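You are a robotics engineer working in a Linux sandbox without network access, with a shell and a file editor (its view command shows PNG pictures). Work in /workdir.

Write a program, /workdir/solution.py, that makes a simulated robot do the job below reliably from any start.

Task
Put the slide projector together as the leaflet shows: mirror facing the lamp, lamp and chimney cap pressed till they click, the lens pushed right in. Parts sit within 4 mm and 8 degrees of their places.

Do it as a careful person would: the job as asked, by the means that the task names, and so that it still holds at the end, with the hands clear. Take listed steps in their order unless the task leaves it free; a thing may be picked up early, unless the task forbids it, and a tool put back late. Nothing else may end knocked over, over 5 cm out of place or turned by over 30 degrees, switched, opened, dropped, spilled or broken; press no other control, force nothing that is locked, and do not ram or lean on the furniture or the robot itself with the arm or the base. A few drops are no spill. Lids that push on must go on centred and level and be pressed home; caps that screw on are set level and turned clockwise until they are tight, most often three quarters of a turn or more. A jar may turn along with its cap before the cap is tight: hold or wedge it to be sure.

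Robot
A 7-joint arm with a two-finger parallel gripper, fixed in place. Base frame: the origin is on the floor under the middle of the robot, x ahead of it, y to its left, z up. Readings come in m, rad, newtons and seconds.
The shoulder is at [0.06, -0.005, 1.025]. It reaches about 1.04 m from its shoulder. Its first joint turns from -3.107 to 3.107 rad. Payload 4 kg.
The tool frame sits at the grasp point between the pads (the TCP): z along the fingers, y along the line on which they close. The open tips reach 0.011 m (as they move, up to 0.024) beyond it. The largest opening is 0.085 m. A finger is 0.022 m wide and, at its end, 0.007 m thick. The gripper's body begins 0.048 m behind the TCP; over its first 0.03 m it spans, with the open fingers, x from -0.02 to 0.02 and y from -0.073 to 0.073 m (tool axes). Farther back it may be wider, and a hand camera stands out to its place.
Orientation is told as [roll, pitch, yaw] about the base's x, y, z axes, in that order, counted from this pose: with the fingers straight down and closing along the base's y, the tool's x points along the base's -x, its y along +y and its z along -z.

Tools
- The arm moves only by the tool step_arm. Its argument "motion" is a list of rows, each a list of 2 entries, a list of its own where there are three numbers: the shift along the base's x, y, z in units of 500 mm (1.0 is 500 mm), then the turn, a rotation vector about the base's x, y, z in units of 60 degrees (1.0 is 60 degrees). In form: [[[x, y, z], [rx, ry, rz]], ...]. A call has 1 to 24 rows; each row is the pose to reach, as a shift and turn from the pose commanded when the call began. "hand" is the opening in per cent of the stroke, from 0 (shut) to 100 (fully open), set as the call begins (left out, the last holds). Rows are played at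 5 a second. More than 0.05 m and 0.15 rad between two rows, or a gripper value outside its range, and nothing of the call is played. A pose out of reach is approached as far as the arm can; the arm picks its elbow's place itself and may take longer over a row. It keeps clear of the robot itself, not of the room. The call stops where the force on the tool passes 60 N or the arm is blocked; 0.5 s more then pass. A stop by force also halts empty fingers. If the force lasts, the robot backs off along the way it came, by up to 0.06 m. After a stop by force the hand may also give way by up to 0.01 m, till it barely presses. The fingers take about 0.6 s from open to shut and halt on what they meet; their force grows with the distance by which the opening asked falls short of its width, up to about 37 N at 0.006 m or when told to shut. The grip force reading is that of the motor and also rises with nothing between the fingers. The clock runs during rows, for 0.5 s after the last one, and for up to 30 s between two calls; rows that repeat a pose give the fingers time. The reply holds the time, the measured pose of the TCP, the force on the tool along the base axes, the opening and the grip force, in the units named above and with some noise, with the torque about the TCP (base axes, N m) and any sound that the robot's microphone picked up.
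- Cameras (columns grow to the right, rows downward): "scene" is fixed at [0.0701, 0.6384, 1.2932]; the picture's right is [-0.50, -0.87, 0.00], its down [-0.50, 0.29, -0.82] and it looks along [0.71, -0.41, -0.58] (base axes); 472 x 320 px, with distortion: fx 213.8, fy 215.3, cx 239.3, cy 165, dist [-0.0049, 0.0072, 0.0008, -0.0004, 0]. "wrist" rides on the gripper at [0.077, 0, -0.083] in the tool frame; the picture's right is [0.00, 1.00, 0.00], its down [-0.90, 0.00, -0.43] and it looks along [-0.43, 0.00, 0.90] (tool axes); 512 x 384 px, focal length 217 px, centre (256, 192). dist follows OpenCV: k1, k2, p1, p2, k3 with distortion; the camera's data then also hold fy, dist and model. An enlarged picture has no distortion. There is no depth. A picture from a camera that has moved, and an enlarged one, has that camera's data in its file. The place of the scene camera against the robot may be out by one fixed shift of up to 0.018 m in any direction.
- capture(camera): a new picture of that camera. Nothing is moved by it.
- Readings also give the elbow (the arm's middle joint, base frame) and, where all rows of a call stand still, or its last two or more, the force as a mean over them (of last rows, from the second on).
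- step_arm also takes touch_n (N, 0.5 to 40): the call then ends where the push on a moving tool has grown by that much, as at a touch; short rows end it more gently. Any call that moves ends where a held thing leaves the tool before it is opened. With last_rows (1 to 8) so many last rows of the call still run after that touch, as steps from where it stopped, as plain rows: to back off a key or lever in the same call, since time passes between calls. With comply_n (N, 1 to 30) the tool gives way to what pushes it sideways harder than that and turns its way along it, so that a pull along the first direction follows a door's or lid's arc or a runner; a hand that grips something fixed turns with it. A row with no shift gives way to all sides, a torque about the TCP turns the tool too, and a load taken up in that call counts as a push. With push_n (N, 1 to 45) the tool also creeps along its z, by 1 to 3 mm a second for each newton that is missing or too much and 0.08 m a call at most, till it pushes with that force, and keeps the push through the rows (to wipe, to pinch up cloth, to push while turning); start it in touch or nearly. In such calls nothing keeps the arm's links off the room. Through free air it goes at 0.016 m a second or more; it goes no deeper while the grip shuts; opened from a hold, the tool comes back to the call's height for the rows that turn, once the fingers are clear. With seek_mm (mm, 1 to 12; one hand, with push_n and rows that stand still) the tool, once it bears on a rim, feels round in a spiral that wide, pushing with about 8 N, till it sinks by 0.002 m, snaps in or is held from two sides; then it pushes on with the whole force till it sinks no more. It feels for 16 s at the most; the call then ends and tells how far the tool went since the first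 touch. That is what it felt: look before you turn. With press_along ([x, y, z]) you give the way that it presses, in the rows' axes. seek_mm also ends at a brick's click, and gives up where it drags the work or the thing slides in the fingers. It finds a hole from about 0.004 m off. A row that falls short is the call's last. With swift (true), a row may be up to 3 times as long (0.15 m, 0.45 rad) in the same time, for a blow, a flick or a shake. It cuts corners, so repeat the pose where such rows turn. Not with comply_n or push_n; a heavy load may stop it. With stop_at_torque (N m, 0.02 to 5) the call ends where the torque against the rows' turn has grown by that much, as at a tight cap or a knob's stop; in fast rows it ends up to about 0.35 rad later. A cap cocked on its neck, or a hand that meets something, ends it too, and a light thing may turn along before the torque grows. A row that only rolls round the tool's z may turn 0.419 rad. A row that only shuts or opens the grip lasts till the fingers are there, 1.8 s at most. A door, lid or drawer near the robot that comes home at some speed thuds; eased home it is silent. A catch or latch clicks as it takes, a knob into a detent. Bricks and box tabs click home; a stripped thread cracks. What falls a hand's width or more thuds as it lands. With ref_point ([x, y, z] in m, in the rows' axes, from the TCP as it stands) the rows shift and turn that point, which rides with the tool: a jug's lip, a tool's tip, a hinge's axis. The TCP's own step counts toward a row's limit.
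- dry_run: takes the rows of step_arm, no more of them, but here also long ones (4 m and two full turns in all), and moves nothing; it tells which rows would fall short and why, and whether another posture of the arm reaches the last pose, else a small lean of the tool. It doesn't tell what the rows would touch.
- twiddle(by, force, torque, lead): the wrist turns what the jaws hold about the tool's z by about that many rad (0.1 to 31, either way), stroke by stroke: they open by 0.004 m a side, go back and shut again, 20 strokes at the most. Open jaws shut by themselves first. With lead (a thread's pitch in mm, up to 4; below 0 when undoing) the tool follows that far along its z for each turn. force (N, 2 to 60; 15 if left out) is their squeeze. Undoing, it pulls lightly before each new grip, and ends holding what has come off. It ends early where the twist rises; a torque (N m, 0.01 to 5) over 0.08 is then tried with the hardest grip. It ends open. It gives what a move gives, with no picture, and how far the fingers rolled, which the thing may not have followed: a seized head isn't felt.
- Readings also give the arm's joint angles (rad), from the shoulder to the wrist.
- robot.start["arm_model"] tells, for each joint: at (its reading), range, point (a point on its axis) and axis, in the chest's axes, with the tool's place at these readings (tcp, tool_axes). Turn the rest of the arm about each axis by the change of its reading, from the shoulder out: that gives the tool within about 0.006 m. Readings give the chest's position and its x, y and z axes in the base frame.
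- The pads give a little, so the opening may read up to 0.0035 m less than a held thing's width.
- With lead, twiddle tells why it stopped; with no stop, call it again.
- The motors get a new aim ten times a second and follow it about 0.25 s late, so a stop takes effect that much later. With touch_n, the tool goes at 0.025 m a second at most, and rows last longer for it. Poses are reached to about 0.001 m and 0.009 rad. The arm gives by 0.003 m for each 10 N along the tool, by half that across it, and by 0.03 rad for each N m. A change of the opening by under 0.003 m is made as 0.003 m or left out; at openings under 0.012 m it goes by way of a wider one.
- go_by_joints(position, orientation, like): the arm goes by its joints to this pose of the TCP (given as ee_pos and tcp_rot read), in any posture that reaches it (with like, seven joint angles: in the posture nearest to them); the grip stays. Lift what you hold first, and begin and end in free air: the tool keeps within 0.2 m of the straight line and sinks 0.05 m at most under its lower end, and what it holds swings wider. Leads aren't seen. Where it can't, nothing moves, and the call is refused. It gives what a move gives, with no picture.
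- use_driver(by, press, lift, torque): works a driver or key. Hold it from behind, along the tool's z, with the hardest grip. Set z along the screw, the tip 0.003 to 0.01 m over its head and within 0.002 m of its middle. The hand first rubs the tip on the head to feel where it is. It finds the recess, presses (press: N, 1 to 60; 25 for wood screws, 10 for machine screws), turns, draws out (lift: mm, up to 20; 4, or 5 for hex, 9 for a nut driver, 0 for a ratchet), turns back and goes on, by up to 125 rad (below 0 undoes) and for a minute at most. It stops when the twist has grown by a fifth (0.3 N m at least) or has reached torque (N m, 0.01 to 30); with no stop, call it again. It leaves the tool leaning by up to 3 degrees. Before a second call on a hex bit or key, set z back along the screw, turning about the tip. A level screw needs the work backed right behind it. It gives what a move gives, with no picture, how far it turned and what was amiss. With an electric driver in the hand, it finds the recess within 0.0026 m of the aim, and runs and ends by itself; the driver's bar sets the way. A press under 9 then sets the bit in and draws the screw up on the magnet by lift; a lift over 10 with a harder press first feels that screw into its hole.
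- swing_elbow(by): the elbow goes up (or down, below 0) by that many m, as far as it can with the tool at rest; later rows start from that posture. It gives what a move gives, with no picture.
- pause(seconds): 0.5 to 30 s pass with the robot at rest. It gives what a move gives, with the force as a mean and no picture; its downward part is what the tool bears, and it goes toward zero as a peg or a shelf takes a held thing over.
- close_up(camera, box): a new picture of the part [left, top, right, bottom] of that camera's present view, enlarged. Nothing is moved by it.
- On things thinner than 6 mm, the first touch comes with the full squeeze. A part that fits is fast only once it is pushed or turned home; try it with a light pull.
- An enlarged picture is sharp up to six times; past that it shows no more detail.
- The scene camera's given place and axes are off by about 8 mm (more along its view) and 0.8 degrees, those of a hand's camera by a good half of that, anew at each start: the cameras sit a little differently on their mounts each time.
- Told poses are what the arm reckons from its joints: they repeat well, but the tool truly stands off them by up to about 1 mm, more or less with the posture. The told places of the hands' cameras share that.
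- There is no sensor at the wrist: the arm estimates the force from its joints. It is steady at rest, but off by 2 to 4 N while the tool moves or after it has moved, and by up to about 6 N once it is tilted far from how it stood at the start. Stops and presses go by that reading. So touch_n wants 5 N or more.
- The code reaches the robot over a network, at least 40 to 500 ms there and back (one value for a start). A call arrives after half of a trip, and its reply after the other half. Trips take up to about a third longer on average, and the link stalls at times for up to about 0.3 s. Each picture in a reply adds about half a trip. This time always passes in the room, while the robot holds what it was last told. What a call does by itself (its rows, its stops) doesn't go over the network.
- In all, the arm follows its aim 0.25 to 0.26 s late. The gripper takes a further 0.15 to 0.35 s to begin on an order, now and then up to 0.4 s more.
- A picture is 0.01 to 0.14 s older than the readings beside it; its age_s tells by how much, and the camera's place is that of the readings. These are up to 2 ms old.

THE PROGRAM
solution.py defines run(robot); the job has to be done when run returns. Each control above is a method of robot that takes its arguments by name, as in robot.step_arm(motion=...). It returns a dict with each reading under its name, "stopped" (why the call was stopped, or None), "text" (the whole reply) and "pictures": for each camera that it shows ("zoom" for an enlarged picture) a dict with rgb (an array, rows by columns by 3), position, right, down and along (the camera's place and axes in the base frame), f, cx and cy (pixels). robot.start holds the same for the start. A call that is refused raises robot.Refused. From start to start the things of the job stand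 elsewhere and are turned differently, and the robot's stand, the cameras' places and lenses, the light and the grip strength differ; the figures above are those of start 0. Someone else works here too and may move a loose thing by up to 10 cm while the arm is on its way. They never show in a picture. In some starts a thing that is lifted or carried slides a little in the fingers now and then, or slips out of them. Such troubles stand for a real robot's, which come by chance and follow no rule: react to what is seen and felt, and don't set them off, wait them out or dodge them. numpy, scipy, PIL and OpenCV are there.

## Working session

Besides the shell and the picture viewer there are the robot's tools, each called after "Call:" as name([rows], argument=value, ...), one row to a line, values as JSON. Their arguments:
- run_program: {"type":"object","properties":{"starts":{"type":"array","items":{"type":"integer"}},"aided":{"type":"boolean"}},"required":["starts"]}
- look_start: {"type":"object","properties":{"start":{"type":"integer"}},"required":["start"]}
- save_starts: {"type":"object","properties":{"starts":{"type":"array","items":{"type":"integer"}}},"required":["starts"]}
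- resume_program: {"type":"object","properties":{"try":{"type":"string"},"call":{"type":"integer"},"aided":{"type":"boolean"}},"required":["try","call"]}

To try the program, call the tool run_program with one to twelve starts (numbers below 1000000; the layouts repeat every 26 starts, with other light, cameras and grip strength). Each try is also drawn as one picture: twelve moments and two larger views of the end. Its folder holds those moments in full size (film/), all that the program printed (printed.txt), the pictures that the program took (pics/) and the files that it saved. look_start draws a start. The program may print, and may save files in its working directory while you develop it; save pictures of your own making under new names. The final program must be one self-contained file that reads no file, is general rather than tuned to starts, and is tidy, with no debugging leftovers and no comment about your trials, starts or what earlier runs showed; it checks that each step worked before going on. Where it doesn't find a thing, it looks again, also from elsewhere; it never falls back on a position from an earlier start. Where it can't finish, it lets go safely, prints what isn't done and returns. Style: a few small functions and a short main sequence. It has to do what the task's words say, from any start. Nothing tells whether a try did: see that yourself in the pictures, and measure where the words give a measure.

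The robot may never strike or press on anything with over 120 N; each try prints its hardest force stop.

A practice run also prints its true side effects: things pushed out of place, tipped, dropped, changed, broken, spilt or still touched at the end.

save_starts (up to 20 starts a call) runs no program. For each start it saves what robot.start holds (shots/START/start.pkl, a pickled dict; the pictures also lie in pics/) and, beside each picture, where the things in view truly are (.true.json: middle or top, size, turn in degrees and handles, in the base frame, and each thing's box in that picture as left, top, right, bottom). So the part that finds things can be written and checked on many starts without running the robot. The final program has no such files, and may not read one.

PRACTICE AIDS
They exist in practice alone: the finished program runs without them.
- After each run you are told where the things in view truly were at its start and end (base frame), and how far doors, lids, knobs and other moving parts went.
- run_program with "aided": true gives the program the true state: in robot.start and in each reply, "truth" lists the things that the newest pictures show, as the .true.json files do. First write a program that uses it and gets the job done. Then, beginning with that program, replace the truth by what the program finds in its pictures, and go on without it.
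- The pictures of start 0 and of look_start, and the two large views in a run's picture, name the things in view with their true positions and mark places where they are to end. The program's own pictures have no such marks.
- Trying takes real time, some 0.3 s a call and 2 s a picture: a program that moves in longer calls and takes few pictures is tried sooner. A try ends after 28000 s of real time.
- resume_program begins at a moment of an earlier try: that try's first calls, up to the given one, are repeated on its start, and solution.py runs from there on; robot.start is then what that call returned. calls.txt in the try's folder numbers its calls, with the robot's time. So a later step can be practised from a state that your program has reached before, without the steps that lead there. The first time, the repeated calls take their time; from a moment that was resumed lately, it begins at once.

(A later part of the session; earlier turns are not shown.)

```bash
cd /workdir && cat src/e_kit.py src/f_scene.py
```

```text
# ---------------------------------------------------------------- what goes where

# The fingers close to this width round a point of the part, their tips so far past it. They close across
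# the part's z or, with a roll of 90 degrees, along it. The cost tells against the grip.
Grip = namedtuple("Grip", "point width bite yaws cost roll", defaults=[0, 0])
WEAK = 2  # the cost of a grip that takes a part to a stopover, and home only if nothing else will

ROUND, ACROSS, FACES = tuple(range(0, 360, 15)), (0, 180), (90, 270)
UPRIGHT, LYING = [np.eye(4)], [turned(Y, 90)]
ANY_SIDE = [turned(Y, angle) for angle in (0, 90, 180, 270)] + [turned(X, 90), turned(X, -90)]


@dataclass(eq=False)
class Seat:
    """A place for a part, and how deep and towards where it is open, in its holder's frame."""
    holder: object
    place: np.ndarray
    depth: float = 0
    mouth: tuple = (0, 0, 1)
    fall: float = 0  # the last stretch, which the part goes by itself

    @property
    def pose(self):
        return self.holder.pose @ self.place

    @property
    def out(self):
        return self.holder.pose[:3, :3] @ self.mouth

    @property
    def release(self):
        """The seat at the height at which the fingers let go."""
        return replace(self, place=pose(self.fall * Z) @ self.place, depth=self.depth - self.fall)

    def turns(self, angles):
        """The same seat with the part turned about its own z by each of these angles."""
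        return [replace(self, place=self.place @ turned(Z, angle)) for angle in angles]


@dataclass(eq=False)
class Thing:
    """A thing in the room. Its place is kept in its holder's frame; without a holder, it is where it was lost."""
    name: str
    shape: Shape = None
    home: Seat = None
    packing: Seat = None
    grips: tuple = ()
    crown: tuple = None  # where it is pressed, if it goes in from above
    force: float = 0  # the hardest push that it gets
    twins: tuple = (0,)  # the turns about its z that leave it as it was
    tipped: tuple = ()  # how it may end up in its home, if it is held far from its foot
    clicks: bool = False
    clicked: bool = False
    holder: object = None
    place: np.ndarray = None
    level: bool = True  # whether it stands or lies flat
    scope: float = 130  # how far from its last place it is sought first

    @property
    def pose(self):
        return self.holder.pose @ self.place if self.holder else self.place

    @property
    def body(self):
        return self.shape, self.pose

    @property
    def middle(self):
        return apply(self.pose, self.shape.middle)

    @property
    def carriers(self):
        """The thing itself, its holder, and so on down to the table or the arm."""
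        return [self] + (self.holder.carriers if isinstance(self.holder, Thing) else [self.holder])

    @property
    def nearest_home(self):
        return min(self.home.turns(self.twins), key=lambda seat: norm(seat.pose - self.pose))

    @property
    def misfit(self):
        """How far the part is from its home: across its seat and out of it (mm), and in degrees."""
        offset = inv(self.nearest_home.pose) @ self.pose
        shift = apply(offset, self.shape.middle) - self.shape.middle
        angle = np.arccos(min(offset[2, 2], 1)) if self.twins == ROUND else norm(change(np.eye(4), offset)[3:])
        return norm(shift[:2]), shift[2], angle / DEG

    @property
    def sittings(self):
        """The likely poses of a part that has been put in: right home, as proud as it seems, or tipped."""
        home, proud = self.nearest_home.pose, self.misfit[1]
        return [home, *[home @ pose(proud * Z)] * int(proud > 1.5), *[home @ T for T in self.tipped]]

    @property
    def at_home(self):
        """Whether the part has its foot in its home, straight or not."""
        foot = (inv(self.home.pose) @ self.pose)[:3, 3]
        return norm(foot[:2]) < 5 and abs(foot[2]) < self.home.depth - 2 and self.misfit[2] < 20

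    @property
    def entered(self):
        """Whether the part stands straight in its home, however deep."""
        if self.holder is not self.home.holder:
            return False
        across, out, angle = self.misfit
        return self.clicked or (across < 3 and out > -8 and angle < 6)

    @property
    def seated(self):
        return self.entered and (self.clicked if self.clicks else self.misfit[1] < 2.5)

    @property
    def settled(self):
        """Whether it lies as steadily as it can, and not upside down."""
        return self.level and steady(self.shape, self.pose) and self.pose[2, 2] > -0.5

    @property
    def lost(self):
        return not self.holder and self.place is not None

    @property
    def fallen(self):
        """Whether it is a part that has been lost, and may lie in any way."""
        return bool(self.home) and self.lost

    @property
    def in_place(self):
        return not self.home or self.entered

    @property
    def out(self):
        """The direction in which the part comes out of where it is."""
        return self.home.out if self.holder is self.home.holder else Z

    def settle(self, T, holder=None):
        self.holder = holder or self.holder
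        self.place = inv(self.holder.pose) @ T

    def lose(self):
        self.place, self.holder, self.scope = self.pose, None, Thing.scope

    def astray(self, how):
        """The trouble to raise when the thing is not as was thought. A part will then be sought anew."""
        if self.home:
            self.lose()
        return Trouble(f"the {self.name} {how}")


def kit():
    """The things that stay where they are, and the parts in the leaflet's order."""
    base, leaflet = Thing("base", BASE), Thing("leaflet", LEAFLET)
    slides, optics = Thing("slide block", SLIDE_BLOCK), Thing("optics block", OPTICS_BLOCK)

    def optic(name, shape, x, packed_x, twins=(0, 180)):
        grips = (Grip((0, 0, 54), 49.3, 9, ACROSS), Grip((0, 0, 63), 7.7, 12, FACES, 0.5),
                 *[Grip((0, 0, z), 49.3, 8, ACROSS, cost) for z, cost in ((63, 0.4), (38, 0.5), (12, 0.7))],
                 Grip((0, 0, 35), 70.3, 8, ACROSS, WEAK, 90))
        return Thing(name, shape, Seat(base, pose((x, 0, 8)), 16), Seat(optics, pose((packed_x, 0, 4)), 16),
                     grips, (0, 0, 70.3), 30, twins)

    def slide(name, y, packed_x, fall):
        grips = (Grip((0, 0, 42), 3, 15, FACES), *[Grip((0, 0, z), 49.6, 8, ACROSS, WEAK) for z in (42, 25)],
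                 Grip((0, 0, 25), 49.5, 8, ACROSS, WEAK, 90))
        return Thing(name, SLIDE, Seat(carrier, pose((0, y, 22)), 36, fall=fall),
                     Seat(slides, pose((packed_x, 0, 4)), 16), grips, (0, 0, 49.5), 10, (0, 180))

    lamp = Thing("lamp", LAMP, Seat(base, pose((-66, 0, 8.5)), 15), None,
                 (Grip((0, 0, 48), 25, 10, ROUND),), (0, 0, 71), 45, ROUND, clicks=True)
    hood = Thing("hood", HOOD, Seat(base, pose((-36.5, 0, 24)), 6), None,
                 (Grip((0, 0, 58), 79.7, 14, ACROSS), Grip((-29.6, 0, 80), 40, 8, FACES, 0.5),
                  Grip((-29.6, 0, 80), 40, 8, ROUND, WEAK)), (8, 0, 69.3), 20)
    cap = Thing("chimney cap", CAP, Seat(hood, pose((-29.6, 0, 82.5)), 8), None,
                (Grip((0, 0, 13), 48, 8, ROUND),), (0, 0, 23), 45, ROUND, clicks=True)
    carrier = Thing("slide carrier", CARRIER, Seat(base, pose((66, -31, 8)), 16), Seat(slides, pose((-75, -11, 4)), 16),
                    (Grip((0, -31, 32), 12, 12, FACES), Grip((0, -8, 54), 12, 5, FACES, 0.9)), (0, 31, 28.6), 30,
                    tipped=(pose((0, -31, 32)) @ turned(X, 12) @ pose((0, 31, -32)),))
    lens = Thing("lens", LENS, Seat(base, pose((85.2, 0, 53.5)) @ turned(Y, 90), 39, (1, 0, 0)),
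                 Seat(slides, pose((37, 0, 40.5)) @ turned(Y, 90), 10),
                 (Grip((0, 0, 52), 39.5, 16, ROUND), Grip((0, 0, 59), 39.5, 16, ROUND, 0.15)), None, 10, ROUND)
    parts = [lamp, optic("mirror", MIRROR, -100, -34, (0,)), optic("rear condenser", CONDENSER, -30, -72),
             optic("front condenser", CONDENSER, 26, 4), optic("heat filter", FILTER, -2, 42), hood, cap,
             carrier, slide("first slide", 31, -29.7, 19), slide("second slide", -31, 8.3, 10), lens]
    return [base, leaflet, slides, optics], parts


# ---------------------------------------------------------------- knowing where things are

CELL = 7.0
GRID = np.stack(np.meshgrid(np.arange(200, 1300, CELL), np.arange(-900, 900, CELL), TABLE, indexing="ij"), -1)[:, :, 0]
ON_TABLE, LOOSE = spread((4, 4, 0.1), (0.05, 0.05, 4)), spread(4, 8)


def resting(shape, turn):
    """The shape's pose when it lies turned like this on the floor, its middle over the origin."""
    middle, lowest = apply(turn, shape.middle), apply(turn, shape.corners)[:, 2].min(initial=0)
    return pose((-middle[0], -middle[1], -lowest)) @ turn


def levelled(shape, T):
    """The nearest pose in which the shape rests on the table."""
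    up = max([*T[:3, :3].T, *-T[:3, :3].T], key=lambda axis: axis[2])
    turn = pose(turn=np.cross(up, Z)) @ pose(turn=T[:3, :3])
    return pose((*apply(T, shape.middle)[:2], TABLE)) @ resting(shape, turn)


def steady(shape, rest):
    """Whether the shape is unlikely to topple from this pose on the floor."""
    size = np.ptp(apply(rest, shape.corners), axis=0)
    return shape is CAP or size[2] < 1.15 * size[:2].min()


def distance(points, bodies):
    """How far the points are from the nearest of the bodies."""
    return np.min([np.full(len(points), np.inf), *[shape.distance(apply(inv(T), points)) for shape, T in bodies]], 0)


def nearness(thing, points):
    """How likely a thing is to turn up at these points, from 1 down."""
    if thing.place is None:
        return 1
    return np.interp(norm((points - thing.middle)[..., :2], axis=-1) - thing.scope, (0, 470), (1, 0.4))


def in_sight(views, shape, T):
    """Whether most of the shape would show in one of the views."""
    return max(view.clear[view.pixels(apply(T, shape.cloud))].mean() for view in views) > 0.7


class Scene:
    """Everything on the table, as last seen."""

    def __init__(self):
        self.fixtures, self.parts = kit()
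        self.base, self.leaflet = self.fixtures[:2]
        self.table = SimpleNamespace(pose=np.eye(4))
        self.top, self.groups = None, {}
        for part in self.parts:
            if part.packing:
                part.holder, part.place = part.packing.holder, part.packing.place

    @property
    def things(self):
        return self.fixtures + self.parts

    def standing(self, *but):
        """The bodies that stand on the table or in each other, but for these and what they hold."""
        return [thing.body for thing in self.things
                if thing.carriers[-1] is self.table and not any(other in thing.carriers[:-1] for other in but)]

    def group(self, thing):
        """The thing's shape together with all that it holds."""
        def within(rider):
            return np.eye(4) if rider is thing else within(rider.holder) @ rider.place

        bodies = [(rider.shape, within(rider)) for rider in self.things if thing in rider.carriers[:-1]]
        key = tuple((shape, T.tobytes()) for shape, T in bodies)
        if thing not in self.groups or self.groups[thing][0] != key:
            self.groups[thing] = key, joined(bodies) if bodies[1:] else thing.shape
        return self.groups[thing][1]

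    def map_table(self, views):
        """Notes which points of GRID lie on the table."""
        bare = cv2.erode(np.uint8(likeness(views, BARE, GRID) > 0.6), np.ones((5, 5), np.uint8))
        outlines = cv2.findContours(bare, cv2.RETR_EXTERNAL, cv2.CHAIN_APPROX_SIMPLE)[0]
        if not outlines:
            raise Trouble("the table is not in sight")
        top = cv2.fillConvexPoly(0 * bare, cv2.convexHull(max(outlines, key=cv2.contourArea)), 1)
        self.top = cv2.erode(top, np.ones((3, 3), np.uint8))

    def free_spots(self, part):
        """Two points of the table, near at hand, with room round them for the part."""
        room = norm((part.shape.high - part.shape.low)[:2]) / 2
        inland = cv2.distanceTransform(np.pad(self.top, 1), cv2.DIST_L2, 3)[1:-1, 1:-1] * CELL
        spots = GRID[inland > room + 25]
        gaps = distance(spots + 10 * Z, self.standing(part))
        worth = np.minimum(gaps - room, 70) - 0.3 * abs(norm((spots - SHOULDER)[:, :2], axis=1) - 500)
        spots = spots[np.argsort(-worth)]
        return spots[0], spots[np.argmax(norm(spots - spots[0], axis=1) > 120)]

    def backdrop(self, view, thing):
        """The view for seeking a thing among the things that are known, on the table alone if it is a part."""
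        lost = [part.body for part in self.parts if part.lost and part.shape.size < thing.shape.size]
        solids = solids_of(self.standing(thing) + lost)
        if self.leaflet.holder and thing is not self.leaflet:
            solids.append(placed(self.leaflet.pose, LEAFLET_ROOM))
        view = view.against(solids, {solid.colour for solid in self.group(thing).solids})
        if thing.home:
            cells = np.float32((view.ground() - GRID[0, 0]) / CELL)
            view.clear &= cv2.remap(self.top, cells[..., 1], cells[..., 0], cv2.INTER_NEAREST)
        return view

    def on_table(self, views, thing, turns):
        """Poses of a thing, turned in these ways, wherever the table is free and not seen to be bare."""
        shape, guesses = thing.shape, []
        every = 1 + int(shape.size // 150)
        spots = GRID[::every, ::every][self.top[::every, ::every] > 0]
        for rest in (resting(shape, turn) for turn in turns):
            middles = spots + apply(rest, shape.middle)
            bare = np.min([likeness(views, BARE, middles + 12 * side) for side in (0, X, Y)], 0)
            free = (bare < 0.5) & (distance(middles, self.standing(thing)) > 0) & (nearness(thing, middles) > 0.45)
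            shifts = np.zeros((free.sum(), 4, 4))
            shifts[:, :3, 3] = spots[free]
            guesses += [turned(Z, yaw) @ rest + shifts for yaw in ROUND]
        return np.concatenate(guesses)

    def tumbled(self, views, part):
        """Poses of a part in any attitude, wherever its colour shows near the place at which it was lost."""
        skin, count = probes(part.shape)[0], 30000
        colour = np.bincount(skin[:, 12].astype(int)).argmax()
        points = RANDOM.uniform((-140, -140, TABLE), (140, 140, TABLE + 130), (100000, 3)) + part.middle * (1, 1, 0)
        points = points[np.argsort(-likeness(views, colour, points, 1))[:600]]
        points = points[np.argsort(distance(points, self.standing(part)) < 0, kind="stable")[:150]]
        poses = np.repeat(np.eye(4)[None], count, 0)
        poses[:, :3, :3] = Rotation.random(count, RANDOM).as_matrix()
        marks = RANDOM.choice(skin[skin[:, 12] == colour, :3], count)
        poses[:, :3, 3] = RANDOM.choice(points, count) - np.einsum("nij,nj->ni", poses[:, :3, :3], marks)
        return poses

    def sightings(self, views, thing):
        """Fits of a thing wherever it may be, each with its holder and whether it lies level there."""
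        shape, others = self.group(thing), self.standing(thing)
        if thing.holder:
            seen = fit(views, shape, thing.pose, ON_TABLE if thing.level else LOOSE, others)
            yield seen, self.table, thing.level
            if merit(views, shape, seen) > 0.28 or not thing.level or not in_sight(views, *thing.body):
                return
        turns = ([pose(turn=thing.pose[:3, :3])] if thing.holder else ANY_SIDE if thing.fallen
                 else LYING if thing.shape is LAMP else UPRIGHT)
        yield from ((seen, self.table, True)
                    for seen in search(views, shape, self.on_table(views, thing, turns), ON_TABLE, others))
        if thing.fallen:
            for seat in thing.packing, thing.home:
                if seat and seat.holder.carriers[-1] and (seat is thing.packing or seat.holder.in_place):
                    yield fit(views, shape, seat.pose, spread(0.7, 0.7), others), seat.holder, True
            yield fit(views, shape, thing.pose, LOOSE, others), self.table, False
            for seen in search(views, shape, self.tumbled(views, thing), LOOSE, others):
                for T in seen.pose, *flipped(shape, seen.pose):
                    yield fit(views, shape, T, LOOSE / 4, others, 1), self.table, False

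    def borne(self, thing, T):
        """How likely a thing is to rest at this pose, neither in the air nor in the table, from 1 down."""
        sunk = TABLE - apply(T, thing.shape.corners)[:, 2].min()
        return np.interp(max(sunk, clearance([(thing.shape, T)], self.standing(thing))), (4, 12), (1, 0.3))

    def find(self, views, thing):
        """Seeks a thing where it was or, if it does not show well there, anywhere; tells whether it was found."""
        views, shape = [self.backdrop(view, thing) for view in views], self.group(thing)

        def worth(seen, holder, level):
            odds = 1.3 if holder is not self.table else 1 if level else 0.85 * self.borne(thing, seen.pose)
            return merit(views, shape, seen) * odds * nearness(thing, apply(seen.pose, shape.middle))

        best = max(self.sightings(views, thing), key=lambda sighting: worth(*sighting), default=None)
        if not best or worth(*best) < 0.13:
            return False
        (T, *_), holder, thing.level = best
        flat = levelled(shape, T)
        if not thing.level and norm(apply(T, shape.corners) - apply(flat, shape.corners), axis=1).max() < 3.5:
            T, thing.level = flat, True
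        thing.settle(T, holder)
        if thing.home and thing.home.holder.carriers[-1] and thing.at_home:
            thing.settle(T, thing.home.holder)
        return True

    def check(self, views):
        """Gives up the places of the things that the views no longer show there."""
        for thing in self.things:
            if thing.holder is self.table:
                gone = not self.find(views, thing) and in_sight(views, *thing.body)
            else:
                gone = thing.carriers[-1] is self.table and self.missing(views, thing)
            if gone:
                thing.lose()

    def missing(self, views, part):
        """Whether a part should show plainly in its holder, and does not."""
        views = [view for view in views if self.visibility(view, part) > 15]
        fits = (fit([view], part.shape, part.pose, spread(1, 0.7), self.others(part), 1) for view in views)
        return max((seen.agreement for seen in fits), default=1) < 0.22

    def others(self, thing):
        """The bodies that may hide the thing and what it holds."""
        return [other.body for other in self.things if other.carriers[-1] and thing not in other.carriers[:-1]]

    def visibility(self, view, thing):
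        return visibility(view, self.group(thing), thing.pose, self.others(thing))

    def follow(self, views, thing, guesses, freedom, least):
        """Corrects the place of a thing from close views, if they show enough of it."""
        views = [view for view in views if self.visibility(view, thing) > 5]
        if views:
            fits = [fit(views, self.group(thing), T, freedom, self.others(thing), 3, (1, 3, 6)) for T in guesses]
            seen = max(fits, key=lambda one: one.support - 0.35 * one.count + 0.05 * one.count * (one is fits[0]))
            if seen.agreement < least:
                raise thing.astray("is not where it was")
            thing.settle(seen.pose)
            if thing.holder is self.table and seen is not fits[0]:
                raise Trouble(f"the {thing.name} lies the other way round")

    def track(self, view, thing):
        """Corrects the place of a thing, and of what it stands in."""
        root = thing.carriers[-2]
        guesses = [root.pose] + (flipped(root.shape, root.pose) if root.pose[2, 2] < 0.9 else [])
        freedom = spread((1.2, 1.2, 0.02), (0.02, 0.02, 160 / root.shape.size)) if root.level else LOOSE / 4
        self.follow([view], root, guesses, freedom, 0.2)
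        if thing is not root:
            self.follow([view], thing, [thing.pose], spread((0.4, 0.4, 0.1), 0.5), 0.1)

    def watch(self, view):
        """Makes sure that the things in plain sight still stand where they did."""
        for thing in self.things:
            if thing.holder is self.table and thing is not self.leaflet and self.visibility(view, thing) > 20:
                self.track(view, thing)
```

```bash
cd /workdir && cat src/g_plan.py && sed -n 1,200p src/h_steps.py
```

```text
# ---------------------------------------------------------------- planning grips and ways

# A way to hold a part: the tool's pose in the part's frame, and the width between the pads.
Hold = namedtuple("Hold", "tool width cost")
Move = namedtuple("Move", "hold seat cost")


def raised(T, height):
    return pose(height * Z) @ T


def clearance(bodies, obstacles):
    """The least distance from the bodies to the obstacles and the table, as far as it matters."""
    gaps = [apply(A, shape.corners)[:, 2].min() - TABLE for shape, A in bodies]
    for (shape, A), (other, B) in product(bodies, obstacles):
        points = apply(inv(B) @ A, shape.cloud)
        near = np.all((points > other.low - 40) & (points < other.high + 40), 1)
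        if near.any():
            gap = min(other.distance(points[near]).min(), shape.distance(apply(inv(A) @ B, other.cloud)).min())
            gaps.append(gap - 12 * (other is LEAFLET))
    return min(gaps)


@lru_cache(maxsize=None)
def holds(grips, firm=True):
    """Every way to use these grips: turned, tilted, less deep or, unless firm, with a corner of the pads."""
    found = []
    for point, width, bite, yaws, cost, roll in grips:
        bites = [(0, share * bite) for share in (1, 0.7, 0.5, 0.3)]
        bites += [(side * (11 - depth), depth) for side in (-1, 1) for depth in (2, 0.4) if not firm]
        for yaw, tilt, (offset, depth) in product(yaws, range(-135, 136, 15), bites):
            frame = pose(point) @ turned(X, roll) @ turned(Z, yaw) @ DOWN @ turned(Y, tilt)
            tool = frame @ pose((offset, 0, depth - tip_depth(width)))
            found.append(Hold(tool, width, cost + 0.05 * (bite - depth + abs(offset))))
    return found


def strain(tools):
    """How awkward these tool poses are: leaning, the camera low, the arm near its limits."""
    room = np.minimum(slack(tools), slack(raised(tools, 45)))
    slope, lean = abs(tools[..., 2, 1]), np.arccos(np.clip(-tools[..., 2, 2], -1, 1))
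    cost = lean ** 2 + 2 * slope ** 2 + np.maximum(-tools[..., 2, 0], 0) + 2 * np.maximum(0.4 - room, 0)
    return np.where((room > 0.05) & (slope < 0.6) & (lean < 1.5), cost, np.inf)


def approach(tool):
    """The way, as nearly up as can be, by which the open fingers leave what is between them."""
    return unit(Z - tool[:3, 1] * tool[2, 1])


def openings(width):
    """The openings to try round this width, the widest first. The jaws would overshoot a small one."""
    return [np.clip(width + extra, 16, FULL_OPENING) for extra in (14, 8, 4)]


def opening(tool, width, obstacles):
    """The widest opening with which the hand can come to this pose and leave it, or None."""
    if clearance([(hand(round(width)), tool)], []) > 0.8:
        for wide in openings(width):
            shape = hand(int(np.ceil(wide)))
            if all(clearance([(shape, pose(gap * approach(tool)) @ tool)], obstacles) > 1.4 for gap in (0, 20, 45)):
                return wide
    return None


def way_out(shape, T, hold, out, obstacles):
    """How far a held part has to go from T in this direction to be in the clear, or None."""
    for gap in range(12, 130, 6):
        at = pose(gap * out) @ T
        if slack(at @ hold.tool) < 0.03 or clearance([(hand(round(hold.width)), at @ hold.tool)], obstacles) < 1.4:
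            break
        if gap > 20 and clearance([(shape, at)], obstacles) > 7:
            return gap
    return None


def choose(shape, options, start, seats, obstacles, whim):
    """The easiest move, if any, by which one of the holds takes a part from its start to one of the seats.

    The start is None if the part is held already. The first seat is preferred. Whim adds
    chance to the choice, so that a step that failed is tried in another way.
    """
    def fits(hold, at):
        return (opening(at.pose @ hold.tool, hold.width, obstacles + [(shape, at.pose)])
                and way_out(shape, at.pose, hold, at.out, obstacles))

    tools, liftable = np.array([hold.tool for hold in options]), {}
    costs = strain(np.array([seat.pose for seat in seats]) @ tools[:, None]) + 0.8 * (np.arange(len(seats)) > 0)
    costs += np.array([hold.cost + RANDOM.uniform(0, whim) for hold in options])[:, None]
    if start is not None:
        costs += strain(start.pose @ tools)[:, None]
    for i, j in zip(*np.unravel_index(np.argsort(costs, None)[:np.isfinite(costs).sum()], costs.shape)):
        if i not in liftable:
            liftable[i] = start is None or fits(options[i], start)
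        if liftable[i] and fits(options[i], seats[j]):
            return Move(options[i], seats[j], costs[i, j])
    return None


def carried(load, T):
    return [(shape, T @ place) for shape, place in load]


def passable(poses, load, obstacles, margin):
    """Whether the arm can take the load through the poses, this far off things, or less just over the ends."""
    steps = path(poses, 12)
    limits = [clearance(carried(load, T), obstacles) - 1 + 0.3 * norm((steps - T)[:, :2, 3], axis=1)
              for T in (poses[0], poses[-1])]
    return (slack(steps).min() > min(0.02, slack(poses[0]) - 0.02)
            and all(clearance(carried(load, T), obstacles) > min(margin, *near) for T, *near in zip(steps, *limits)))


def above(T, load, obstacles, extra=0):
    """A pose over T, drawn in or leant as the reach demands, from which the load passes over everything."""
    top = max(apply(B, shape.corners)[:, 2].max() for shape, B in obstacles if shape is not LEAFLET)
    (lean, yaw), outward = lean_and_yaw(T), turned(Z, azimuth(T[:3, 3]))[:3, 0]
    changes = product((0, 20, 50, 100, 200), (0, 5, 10, 20), (0, 0.2, 0.5, 1))
    for pull, tip, ease in sorted(changes, key=lambda sizes: np.dot(sizes, (1, 3, 100))):
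        over = pose(T[:3, 3] - pull * outward, (1 - ease) * lean + tip * DEG * np.cross(outward, Z))
        over = over @ pose(turn=yaw * Z) @ DOWN
        lowest = min(apply(A, shape.corners)[:, 2].min() for shape, A in carried(load, over))
        over = raised(over, max(top + 20 + extra - lowest, 0))
        if (slack(over) > 0.1 and clearance(carried(load, over), obstacles) > 15
                and passable([T, over], load, obstacles, 8)):
            return over
    raise Trouble("there is no room over the work")


def drawn_in(T, share):
    """T, brought near to the robot, with this share of its lean."""
    lean, yaw = lean_and_yaw(T)
    place = SHOULDER + (450 + 130 * share * norm(lean)) * turned(Z, azimuth(T[:3, 3]))[:3, 0]
    return pose((*place[:2], T[2, 3] + 20), share * lean) @ pose(turn=yaw * Z) @ DOWN


def route(start, goal, load, obstacles):
    """The poses by which the load gets from start to goal without touching anything, tilted as little as may be."""
    sideways = norm((goal - start)[:2, 3])
    hemmed_in = sideways > 15 and min(clearance(carried(load, T), obstacles) for T in (start, goal)) < 8
    if not hemmed_in and passable([start, goal], load, obstacles, 8 if sideways < 90 else 25):
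        return [goal]
    for extras, share in product([(0, 30), (70, 130)], (None, 1, 0)):
        for extra in extras:
            first, last = (above(T, load, obstacles, extra) for T in (start, goal))
            vias = [first, last] if share is None else [first, drawn_in(first, share), drawn_in(last, share), last]
            if passable(vias, load, obstacles, 15):
                return [*vias, goal]
    raise Trouble("there is no clear way")


# ---------------------------------------------------------------- doing the work

ATTEMPTS, MOVES, ROUNDS = 8, 6, 3
STAGES = 5, 7, 8, 11  # after how many parts the work is looked over
NEAR_BOX, PAD_BOX = [96, 84, 416, 324], [128, 192, 384, 384]
LOOKOUTS = [(520, -270, 1230, 20), (640, -180, 1250, 32), (640, 180, 1250, 32), (520, 270, 1230, 20)]


class Builder:
    """Looks at the table and handles the parts."""

    def __init__(self, robot):
        self.robot, self.arm, self.scene = robot, Arm(robot), Scene()
        self.camera = Camera(robot.start["pictures"]["wrist"], self.arm.pose)
        self.sample, self.taken_at, self.whim, self.pulls = None, None, 0, 0

    @property
    def held(self):
        return next((part for part in self.scene.parts if part.holder is self.arm), None)

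    @property
    def load(self):
        """The bodies that move with the tool, in its frame."""
        held = [(self.held.shape, self.held.place)] if self.held else []
        return [(hand(round(self.arm.width)), np.eye(4))] + held

    def picture(self, box=None):
        if box:
            return self.robot.close_up(camera="wrist", box=box)["pictures"]["zoom"]
        return self.robot.capture(camera="wrist")["pictures"]["wrist"]

    def view(self, picture, held=()):
        """A picture with the gripper and these held bodies blanked out."""
        view = View(self.camera, picture)
        return view.without(solids_of(carried([(gripper(round(self.arm.width)), np.eye(4)), *held], view.tool)))

    def look(self, box=NEAR_BOX):
        view = self.view(self.picture(box))
        self.arm.pose = view.tool
        return view

    def travel(self, goal):
        """Goes to a pose by a clear way, the last stretch gently."""
        *vias, goal = route(self.arm.aim, goal, self.load, self.scene.standing())
        if norm((goal - (vias or [self.arm.aim])[-1])[:3, 3]) > 120:
            vias.append(glide((vias or [self.arm.aim])[-1], goal, 10)[-8])
        if vias:
            self.arm.move(*vias)
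        self.arm.move(goal, touch_n=14)

    def viewpoint(self, T, thing):
        """The first pose at or round T from which the thing shows well, or else the best."""
        scene, sights = self.scene, []
        view = self.sample.without(solids_of([(gripper(round(self.arm.width)), self.sample.tool)]))
        shifts = [0 * X] + [gap * side for gap in (50, 100, 160) for side in circle(8)]
        for yaw, shift in product((0, 50, -50, 100, -100), shifts):
            tool = nudge(T, np.r_[shift, yaw * DEG * Z])
            if not sights or (slack(tool) > 0.1 and clearance(carried(self.load, tool), scene.standing()) > 15):
                others = carried(self.load[1:], tool) + scene.standing(thing)
                sights.append((visibility(view.seen_from(tool), scene.group(thing), thing.pose, others), tool))
                if sights[-1][0] > 0.15 * thing.shape.size:
                    break
        return max(sights, key=lambda sight: sight[0])[1]

    def fly(self, T):
        self.arm.move(*route(self.arm.aim, T, self.load, self.scene.standing()))

    def hover(self, T, thing):
        """Goes high over a pose, or to where the thing shows better, and looks round."""
        over = above(T, self.load, self.scene.standing())
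        self.fly(self.viewpoint(over, thing.carriers[-2]) if thing else over)
        self.arm.raise_elbow()
        view = self.look(None)
        self.scene.watch(view)
        if thing:
            self.scene.track(view, thing)
        return view

    def survey(self):
        """Looks over the whole table from above; gives the views."""
        if not self.held:
            self.arm.grip(FULL_OPENING)
        pictures = []
        for *place, lean in LOOKOUTS:
            place = place + self.whim * RANDOM.uniform(-40, 40, 3)
            tool = facing(place, lean, 180) @ pose(-self.camera.told[:3, 3])
            if not pictures:
                self.arm.swing_to(tool)
            self.arm.move(tool)
            pictures.append(self.picture())
        self.camera.balance(pictures)
        self.sample = View(self.camera, pictures[0])
        return [self.view(picture, self.load[1:]) for picture in pictures]

    def look_round(self, point, box=None):
        """Views of what is round a point, from three sides."""
        views, depth = [], max(apply(T, shape.corners)[:, 2].max() for shape, T in self.load)
        for yaw in (100, 180, 260):
            tools = [facing(point, lean, yaw) @ pose(-(130 + depth) * Z) for lean in (10, 20, 30, 40, 50)]
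            tool = next((tool for tool in tools if slack(tool) > 0.15), None)
            if tool is not None:
                self.fly(above(tool, self.load, self.scene.standing()))
                views.append(self.view(self.picture(box), self.load[1:]))
        return views

    def take_stock(self, views):
        """Finds whatever has moved or is missing, looking closely where a part was last seen."""
        scene = self.scene
        scene.check(views)
        for thing in sorted(scene.things, key=lambda thing: -thing.shape.size):
            if not thing.holder:
                close = self.look_round((*thing.middle[:2], TABLE + 50)) if thing.fallen else []
                needed = thing is scene.base or any(thing in part.carriers for part in scene.parts)
                if not scene.find(views + close, thing) and needed:
                    thing.scope += 500
                    raise Trouble(f"the {thing.name} is not in sight")

    def get_bearings(self):
        """Finds the camera's true place on the hand, and everything on the table."""
        scene, views = self.scene, self.survey()
        pad_view = View(self.camera, self.picture(PAD_BOX))
        find_pads(pad_view)
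        scene.map_table(views)
        scene.find(views, scene.leaflet)
        if not scene.find(views, scene.base):
            raise Trouble("the base is not in sight")
        close = self.look_round(apply(scene.base.pose, DECK * Z), NEAR_BOX)
        scene.base.settle(calibrate(pad_view, views + close, scene.base.pose))
        for view in close:
            scene.track(view, scene.base)
        self.take_stock(views)

    def best_move(self, part, start, seats, firm):
        """The easiest move of the part into one of the seats, from where it is or from another seat."""
        homeward = seats[0].holder is part.home.holder
        options = [hold for hold in holds(part.grips, firm) if hold.cost < WEAK or not (firm and homeward)]
        if start is self.held:
            start, options = None, [Hold(inv(part.place), self.arm.width, 0)]
        return choose(part.shape, options, start, seats, self.scene.standing(part), self.whim)

    def stopovers(self, part):
        """Seats in which the part can be put down to be taken anew: in its packing, then on the table."""
        scene = self.scene
        yield part.packing.turns((0, 180)) if part.packing and part.packing.holder.holder else []
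        rests = [rest for rest in (resting(part.shape, turn) for turn in ANY_SIDE) if steady(part.shape, rest)]
        rests = sorted(rests, key=lambda rest: -rest[2, :3] @ part.pose[2, :3])[:1 if part.settled else 2]
        yield [Seat(scene.table, pose(spot) @ turned(Z, yaw) @ rest)
               for spot in scene.free_spots(part) for yaw in ROUND[::2] for rest in rests]

    def plan(self, part, firm):
        """The part's next move: home, or to a stopover from which it can get home, or at least to lie flat.

        Unless the plan has to be firm, the grip may be slight and a flat part may go in half turned.
        """
        goals = part.home.release.turns((0,) if firm and part.twins != ROUND else part.twins)
        direct = self.best_move(part, part, goals, firm)
        if direct:
            return direct
        for seats in self.stopovers(part):
            moves = [move._replace(cost=move.cost + 3 * (move.hold.cost >= WEAK) * twist(part.pose, seat.pose))
                     for seat in seats if (move := self.best_move(part, part, [seat], firm))]
            useful = [move._replace(cost=move.cost + 2 * onward.cost) for move in moves
                      if (onward := self.best_move(part, move.seat, goals, firm))]
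            if useful:
                return min(useful, key=lambda move: move.cost)
            goals = goals + [seat for seat in seats if seat.depth and self.best_move(part, seat, goals, firm)]
        return None if firm or part.settled else min(moves, key=lambda move: move.cost, default=None)

    def grasp(self, thing, hold):
        """Closes the fingers on a thing with this hold."""
        arm, scene, up = self.arm, self.scene, approach(thing.pose @ hold.tool)

        def tool(gap):
            return pose(gap * up) @ thing.pose @ hold.tool

        self.hover(tool(30), thing)
        arm.grip(opening(tool(0), hold.width, scene.standing()) or openings(hold.width)[-1])
        self.travel(tool(30))
        scene.track(self.look(), thing)
        flat = thing.middle[2] < TABLE + 3  # then the fingertips have to brush the table
        arm.move(tool(22), tool(-2 * flat), touch_n=10)
        arm.grip(0)

    def let_go(self, *but):
        """Opens the fingers as far as there is room, and draws them off."""
        arm = self.arm
        arm.grip(opening(arm.pose, arm.width, self.scene.standing(*but)) or openings(arm.width)[-1])
        arm.move(pose(40 * approach(arm.pose)) @ arm.aim, stride=12)

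    def pick(self, part, hold):
        """Takes the part with this hold and lifts it clear."""
        arm, scene = self.arm, self.scene
        self.grasp(part, hold)
        if abs(arm.width - hold.width) > 1.5 + 0.08 * hold.width:
            self.let_go(part)
            raise part.astray("is not between the fingers")
        out, part.holder, part.place, self.taken_at = part.out, arm, inv(hold.tool), arm.aim
        gap = way_out(part.shape, part.pose, hold, out, scene.standing()) or 45
```

```bash
cd /workdir && sed -n 200,440p src/h_steps.py; cat dbg.py; cat ed.py; cat mk.sh
```

```text
        gap = way_out(part.shape, part.pose, hold, out, scene.standing()) or 45
        arm.move(pose(gap * out) @ arm.aim, stride=8)

    def put_back(self):
        """Lowers whatever the fingers hold to where they took it, and lets go."""
        arm, part = self.arm, self.held
        self.travel(raised(self.taken_at, 70))
        arm.reach(self.taken_at, touch_n=6)
        part.lose()
        self.let_go()

    def check_hold(self, views, expected):
        """Sees how far the part has slipped in the fingers, by views that have different things behind it."""
        views, down = [view.seen_from(np.eye(4)) for view in views], -self.taken_at[2, :3]
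        shape, lever, sag = self.held.shape, expected[:3, 3], pose(turn=np.arctan2(down[0], down[2]) * Y)
        slid = fit(views, shape, expected, spread((0.7, 0.3, 2.5), (0.5, 0.7, 0.5), sag, lever), widths=(1, 3))
        swung = fit(views, shape, expected, spread((4, 0.3, 4), (0.5, 8, 0.5), sag, lever), widths=(1, 2))
        seen = swung if swung.agreement > slid.agreement + 0.2 else slid
        if views[1:] and seen.agreement < 0.24:
            self.put_back()
            raise Trouble("the part has turned in the fingers")
        self.held.place = seen.pose

    def put(self, part, seat):
        """Carries the held part to a seat, pushes it in and lets go."""
        arm, scene = self.arm, self.scene

        def tool(gap):
            return pose(gap * seat.out) @ seat.pose @ inv(part.place)

        holder = seat.holder if seat.depth else None
        gap = way_out(part.shape, seat.pose, Hold(inv(part.place), arm.width, 0), seat.out, scene.standing())
        if not gap:
            raise Trouble(f"the {part.name} has shifted in the fingers")
        gripped, views = part.place, [self.hover(tool(gap), holder)]
        self.check_hold(views, gripped)
        self.travel(tool(gap))
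        views.append(self.look())
        self.check_hold(views, gripped)
        if holder:
            scene.track(views[-1], holder)
        arm.move(tool(seat.depth + 4), touch_n=8)
        self.insert(part, seat)
        proud = (part.pose - seat.pose)[:3, 3] @ seat.out if seat.depth else 0
        part.settle(pose(proud * seat.out) @ seat.pose, seat.holder)
        part.level = part.shape is not LENS or seat.depth > 0
        self.let_go(part)

    def insert(self, part, seat):
        """Pushes the held part into the seat, feeling for the way in if it lands on the rim."""
        arm, out = self.arm, seat.out

        def gap():
            return (part.pose - seat.pose)[:3, 3] @ out

        def advance(force):
            arm.reach(pose(-(gap() + 2) * out) @ arm.aim, touch_n=force)

        def home():
            return arm.clicks > clicks or gap() < (-9 if part.clicks else 0.3)

        clicks, halfway = arm.clicks, max(seat.depth / 2, 3)
        inside = max(seat.depth - 4.5, halfway)
        advance(7)
        if not seat.depth:
            return
        if gap() > halfway and not part.tipped:
            advance(11)
        if gap() > inside:
            arm.push(-out, 10, rows=2, seek_mm=4)
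            arm.ease(out)
        if gap() < inside and part.crown:
            arm.press(-out, 10 if part.tipped else min(part.force, 30), home)
        elif gap() < inside:
            advance(part.force)
        part.clicked = part.clicks and arm.clicks > clicks
        if not (part.clicked or -9 - seat.fall < gap() < halfway):
            arm.move(pose((seat.depth + 15 - gap()) * out) @ arm.aim, stride=8)
            raise Trouble(f"the {part.name} does not go in")
        if seat.fall and gap() < -3:
            arm.move(pose(-gap() * out) @ arm.aim, stride=4)

    def hold_on(self, thing, grip):
        """The easiest hold with this grip on a thing that stays where it is."""
        options = holds((grip,))
        costs = strain(thing.pose @ [hold.tool for hold in options]) + [hold.cost for hold in options]
        for i in np.argsort(costs)[:np.isfinite(costs).sum()]:
            if opening(thing.pose @ options[i].tool, grip.width, self.scene.standing()):
                return options[i]
        raise Trouble(f"the fingers cannot get at the {thing.name}")

    def press(self, part):
        """Presses a part home with the shut fingertips."""
        arm, scene = self.arm, self.scene
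        hold = self.hold_on(part, Grip(tuple(part.crown + 3 * Z), 0, 0, ROUND))
        arm.grip(0)
        self.travel(raised(part.pose @ hold.tool, 20))
        scene.track(self.look(), part.holder)
        arm.move(raised(part.pose @ hold.tool, 8))
        arm.reach(raised(arm.aim, -35), touch_n=6)
        clicks, home = arm.clicks, apply(part.home.pose, part.crown)[2]

        def proud():
            return apply(arm.pose, gripper(0).corners)[:, 2].min() - home

        arm.press(-Z, part.force, lambda: arm.clicks > clicks if part.clicks else proud() < 1)
        part.clicked |= arm.clicks > clicks
        part.settle(raised(part.pose, proud() - part.misfit[1]))
        arm.move(raised(arm.aim, 40), stride=12)
        if not part.entered:
            raise part.astray("is not under the fingers")
        self.inspect(part)

    def far_off(self, part, pulls):
        """Whether the part's home is near the end of the reach, and the base may be drawn in once more."""
        return not self.held and self.pulls < pulls and norm((part.home.pose[:3, 3] - SHOULDER)[:2]) > 680

    def draw_base_nearer(self):
        """Slides the base a little towards the robot by its standard."""
        arm, base = self.arm, self.scene.base
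        self.pulls += 1
        self.grasp(base, self.hold_on(base, Grip((108, 0, 76), 51.2, 8, ACROSS)))
        place = inv(arm.pose) @ base.pose
        arm.move(pose(-26 * turned(Z, azimuth(base.pose[:3, 3]))[:3, 0]) @ arm.aim, stride=4)
        base.settle(pose((arm.pose @ place - base.pose)[:3, 3] * (1, 1, 0)) @ base.pose)
        self.let_go(base)
        self.hover(arm.aim, base)

    def inspect(self, part):
        """Sees how a part sits in its home, from more sides if it seems not to be right in."""
        scene, views = self.scene, [self.look()]
        scene.track(views[0], part.holder)
        guesses = part.sittings
        freedom = spread((0.7, 0.7, 1.5), 1.5, guesses[0])
        scene.follow(views, part, guesses, freedom, 0.1)
        if not part.clicked and np.any(np.abs(part.misfit) > (2, 2.5, 4)):
            scene.follow(views + self.look_round(part.middle, NEAR_BOX), part, guesses, freedom, 0.1)

    def advance(self, part):
        """Takes a part a step nearer to its home."""
        if self.arm.bent_back and not self.held:
            self.rise()
            self.arm.swing_to(facing(self.arm.aim[:3, 3], 0, 180))
        move = self.plan(part, True) or (not self.far_off(part, 2) and self.plan(part, False))
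        if not move and self.far_off(part, 5 if self.whim else 2):
            return self.draw_base_nearer()
        if not move and self.held:
            self.put_back()
        if not move:
            raise part.astray("cannot be brought home from where it is")
        if not self.held:
            self.pick(part, move.hold)
        self.put(part, move.seat)
        if move.seat.holder is part.home.holder:
            self.inspect(part)
            if not part.entered:
                raise part.astray("sits askew")

    def install(self, part):
        """Brings one part home."""
        for _ in range(MOVES):
            if not part.entered:
                self.advance(part)
        if part.entered and not part.seated:
            (self.press if part.crown else self.advance)(part)
        if not part.seated:
            raise Trouble(f"the {part.name} is not right home")
        part.place = part.nearest_home.place

    def rise(self):
        """Takes the hand up and out of the work."""
        arm, obstacles = self.arm, self.scene.standing()
        try:
            over = above(arm.aim, self.load, obstacles, 40) if obstacles else arm.aim
        except Trouble:
            over = raised(arm.aim, 100)
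        arm.reach(over)
        arm.move(drawn_in(raised(arm.aim, SHOULDER[2] + 30 - arm.aim[2, 3]), 0))

    def recover(self, attempt):
        """Looks afresh at what the hand holds and where everything is; now and then it tries a new grip."""
        if self.held:
            self.arm.grip(0)
            if self.arm.width < 1.5:
                self.held.lose()
            elif attempt % 3 == 0:
                self.put_back()
        self.rise()
        if self.scene.top is not None:
            self.take_stock(self.survey())

    def persist(self, step, *args):
        """Does a step, and after a trouble looks round and tries it again in another way."""
        for attempt in range(ATTEMPTS):
            self.whim = min(0.3 * max(attempt - 1, 0), 1)
            try:
                if attempt:
                    self.recover(attempt)
                return step(*args)
            except (Trouble, ValueError, self.robot.Refused) as trouble:
                print(f"Trouble: {trouble}")
        raise Trouble("it failed too often")

    def look_over(self):
        """Checks from three sides that what has been put in is still there, and right home."""
        scene, views = self.scene, self.look_round(apply(self.scene.base.pose, DECK * Z))
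        self.take_stock(views)
        for part in scene.parts:
            if part.holder is part.home.holder:
                guesses = part.sittings
                scene.follow(views, part, guesses, spread((0.5, 0.5, 1.2), 0.8, guesses[0]), 0)

    def assemble(self, parts):
        """Puts in those of the parts that are not home, till a look over the work finds that all are."""
        for _ in range(ROUNDS):
            for part in parts:
                if not part.seated:
                    self.persist(self.install, part)
            self.persist(self.look_over)
            if all(part.seated for part in parts):
                break

    def stand_clear(self):
        """Empties the hand, if need be, and takes it away from the work."""
        for step in [self.put_back] * bool(self.held) + [self.rise]:
            with suppress(Trouble, self.robot.Refused):
                step()


def run(robot):
    builder = Builder(robot)
    parts = builder.scene.parts
    with suppress(Trouble):
        builder.persist(builder.get_bearings)
        for count in STAGES:
            builder.assemble(parts[:count])
    builder.stand_clear()
    left = ", ".join(part.name for part in parts if not part.seated)
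    print(f"Not in place: {left}." if left else "The projector is put together.")


# ======== debug harness
import builtins, pickle, time, traceback, os
_log=open('log.txt','w'); _t0=time.time()
np.set_printoptions(precision=1,suppress=True,linewidth=200)
def log(*a): builtins.print(*a,file=_log,flush=True)
D=SimpleNamespace(truth=[],n=0,shots=[],b=None,view=None,calls=0)
TN={'base':'projector base','leaflet':'projector leaflet','hood':'lamp hood','lamp':'projector lamp','mirror':'lamp mirror','lens':'projection lens','rear condenser':'condenser lens','front condenser':'condenser lens','first slide':'mountain slide','second slide':'mountain slide'}
def terr(th):
    c=[t for t in D.truth if t['name']==TN.get(th.name,th.name)]
    if not c or not th.carriers[-1]: return ''
    m=apply(th.pose,th.shape.middle); t=min(c,key=lambda t:norm(np.array(t['centre'])*1e3-m))
    yw=np.degrees(np.arctan2(th.pose[1,0],th.pose[0,0]))
    return f"err {m-np.array(t['centre'])*1e3} yaw {(yw-t['yaw']+180)%360-180:.1f} tilt {np.degrees(np.arccos(min(1,th.pose[2,2]))):.1f}/{t['tilt']}"
class Spy:
    def __init__(s,r): s._r=r; s.start=r.start; s.Refused=r.Refused
    def __getattr__(s,name):
        def call(**k):
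            r=getattr(s._r,name)(**k); D.calls+=1
            if r.get('pictures'):
                D.truth=r.get('truth') or []; p=list(r['pictures'].values())[0]
                D.shots.append(dict(call=D.calls,pic=p,truth=D.truth,width=D.b.arm.width,tool=D.b.arm.pose))
                log(f'  #{D.calls} pic', *[l for l in r['text'].split('\n') if 'heard' in l])
            else:
                skip=('time_s','ee_pos','tcp_rot','contact_force','torque','grip_width','grasp_force','joint angles','elbow','chest position','chest axes','mean force')
                extra=[l for l in r['text'].split('\n') if l.split(':')[0] not in skip and not l.startswith('joints allow')]
                o={a:(np.round(b,1) if not isinstance(b,str) else b) for a,b in k.items() if a not in('motion','position','orientation','like','press_along')}
                log(f"  #{D.calls} {r['time_s']}s {name if name!='step_arm' else len(k['motion'])}",*[f'{a}={b}' for a,b in o.items()],np.array(r['ee_pos'])*1e3,np.degrees(r['tcp_rot']).round(),'F',np.array(r['contact_force']),'w',round(r['grip_width']*1e3,1),'J',np.array(r['joint angles']),*extra)
            return r
        return call
def wrap(cls,name,after=None,before=None):
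    f=getattr(cls,name)
    def g(self,*a,**k):
        if before: before(self,*a)
        t=time.process_time(); r=f(self,*a,**k)
        if after: after(self,r,time.process_time()-t,*a)
        return r
    setattr(cls,name,g)
_fit=fit; D.finds=[]; D.merits=[]
def fit(views,shape,T,freedom,others=(),tries=4,widths=(1,)):
    r=_fit(views,shape,T,freedom,others,tries,widths)
    if len(widths)>1 and (widths[1]==3 or r.agreement>D.last+0.2):
        D.last=r.agreement
        D.shots[-1].setdefault('fits',[]).append((getattr(D,'what',''),T,r[0],r.agreement,freedom))
        log(f'      fit {r.agreement:.2f}',change(T,r[0])*[1,1,1,57.3,57.3,57.3],r.count,D.what)
    return r
_merit=merit
def merit(views,shape,seen):
    r=_merit(views,shape,seen); D.merits.append((r,seen)); D.merit=r; return r
def _state():
    if D.shots: D.shots[-1]['things']={t.name:(t.pose,getattr(t.holder,'name','arm' if t.holder is D.b.arm else 'table')) for t in D.b.scene.things if t.carriers[-1]}; D.shots[-1]['mount']=D.b.camera.mount
def _vb(self,views,th,*a): D.verbose=1; D.what=th.name; _state()
def _va(self,r,t,view,th,*a): D.verbose=0; log(f'    seen {th.name}',terr(th),f'{t:.1f}s'); _state()
wrap(Scene,'follow',_va,_vb)
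def _true_in_hand(th):
    c=[t for t in D.truth if t['name']==TN.get(th.name,th.name)]
    if not c: return ''
    m=apply(th.pose,th.shape.middle); t=min(c,key=lambda t:norm(np.array(t['centre'])*1e3-m))
    return np.array(apply(inv(D.b.arm.pose),np.array(t['centre'])*1e3))
def _hb(self,views,exp): D.what=self.held.name; _state()
def _ha(self,r,t,views,exp):
    th=self.held; tr=_true_in_hand(th); _state()
    if len(tr): log(f'    hold {th.name} slid',tr-apply(exp,th.shape.middle),'err',apply(th.place,th.shape.middle)-tr,terr(th)[-24:])
wrap(Builder,'check_hold',_ha,_hb)
_vi=View.__init__
def _vinit(self,cam,pic): _vi(self,cam,pic); self.call=next((s['call'] for s in D.shots if s['pic'] is pic),None)
View.__init__=_vinit
def _fb(sc,views,th):
    D.merits=[]; D.merit=0; D.lost=not th.holder
    D.finds.append(dict(name=th.name,call=D.calls,views=[(v.call,np.packbits(v.clear)) for v in views],top=sc.top,mount=D.b.camera.mount,rgb=D.b.camera.table_rgb,
        state={t.name:(getattr(t.holder,'name','arm' if t.holder is D.b.arm else 'table' if t.holder else None),t.place,t.level,None,t.clicked) for t in sc.things}))
def _fa(sc,r,t,views,th):
    if r:
        calls=[v.call for v in views]; D.truth=[x for s in D.shots if s['call'] in calls for x in s['truth']]
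    log(f'    find {th.name} {int(D.lost)} {r} {D.merit:.2f}',getattr(th.holder,'name','level' if th.level else 'LOOSE') if r else '',terr(th) if r else '',f'{t:.1f}s')
wrap(Scene,'find',_fa,_fb)
wrap(Builder,'get_bearings',lambda s,r,t: log('   mount',change(s.camera.told,s.camera.mount)*[1,1,1,573,573,573],s.scene.base.pose[:3,3]))
wrap(Builder,'plan',lambda s,r,t,part,firm: log(f'   plan {part.name} {firm}',r and (r.hold.width,r.hold.cost,r.hold.tool[:3,2].round(2),getattr(r.seat.holder,'name','table'),round(r.cost,2)),f'{t:.1f}s'))
wrap(Builder,'install',lambda s,r,t,part: log(f'  INSTALLED {part.name}',D.mis,part.clicked),lambda s,part: log(f'== {part.name}  ({time.time()-_t0:.0f}s real)'))
for _n in ('look_over','pick','put','insert','press','survey','recover','pinch','draw_base_nearer','inspect'):
    if hasattr(Builder,_n): wrap(Builder,_n,(lambda n: lambda s,r,t,*a: log(f'   /{n}',np.array(a[0].misfit) if a and n in('insert','press','pinch') else ''))(_n),(lambda n: lambda s,*a: log(f'   {n}'))(_n))
wrap(Builder,'inspect',lambda s,r,t,p: setattr(D,'mis',np.array(p.misfit)))
def print(*a):
    import sys
    if isinstance(sys.exc_info()[1],ValueError): log(traceback.format_exc())
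    log('  PRINT',*a)
_init=Builder.__init__
def _i(self,robot): D.b=self; _init(self,robot)
Builder.__init__=_i
_ti=Trouble.__init__
def _tinit(self,*a): log('  !! TROUBLE',*a); _ti(self,*a)
Trouble.__init__=_tinit
_run=run
def run(robot):
    try: _run(Spy(robot))
    except Exception: log(traceback.format_exc()); builtins.print('CRASH',traceback.format_exc()[-60:])
    finally:
        log(f'end {time.time()-_t0:.0f}s real, cpu {time.process_time():.0f} rss {__import__("resource").getrusage(0).ru_maxrss//1024}')
        pickle.dump(dict(shots=D.shots,finds=D.finds,camera=D.b.camera and vars(D.b.camera)),open('shots.pkl','wb'))
def sub(f,a,b):
    f=f if '.' in f else __import__('glob').glob(f'src/{f}_*.py')[0]
    s=open(f).read(); assert s.count(a)==1,(f,s.count(a),a); open(f,'w').write(s.replace(a,b))
def between(f,a,b,new):
    f=f if '.' in f else __import__('glob').glob(f'src/{f}_*.py')[0]
    s=open(f).read(); i=s.index(a); j=s.index(b,i+1) if b else len(s); open(f,'w').write(s[:i]+new+s[j:])
cat src/[a-h]_*.py "$@" > solution.py; python3 -m py_compile solution.py
```

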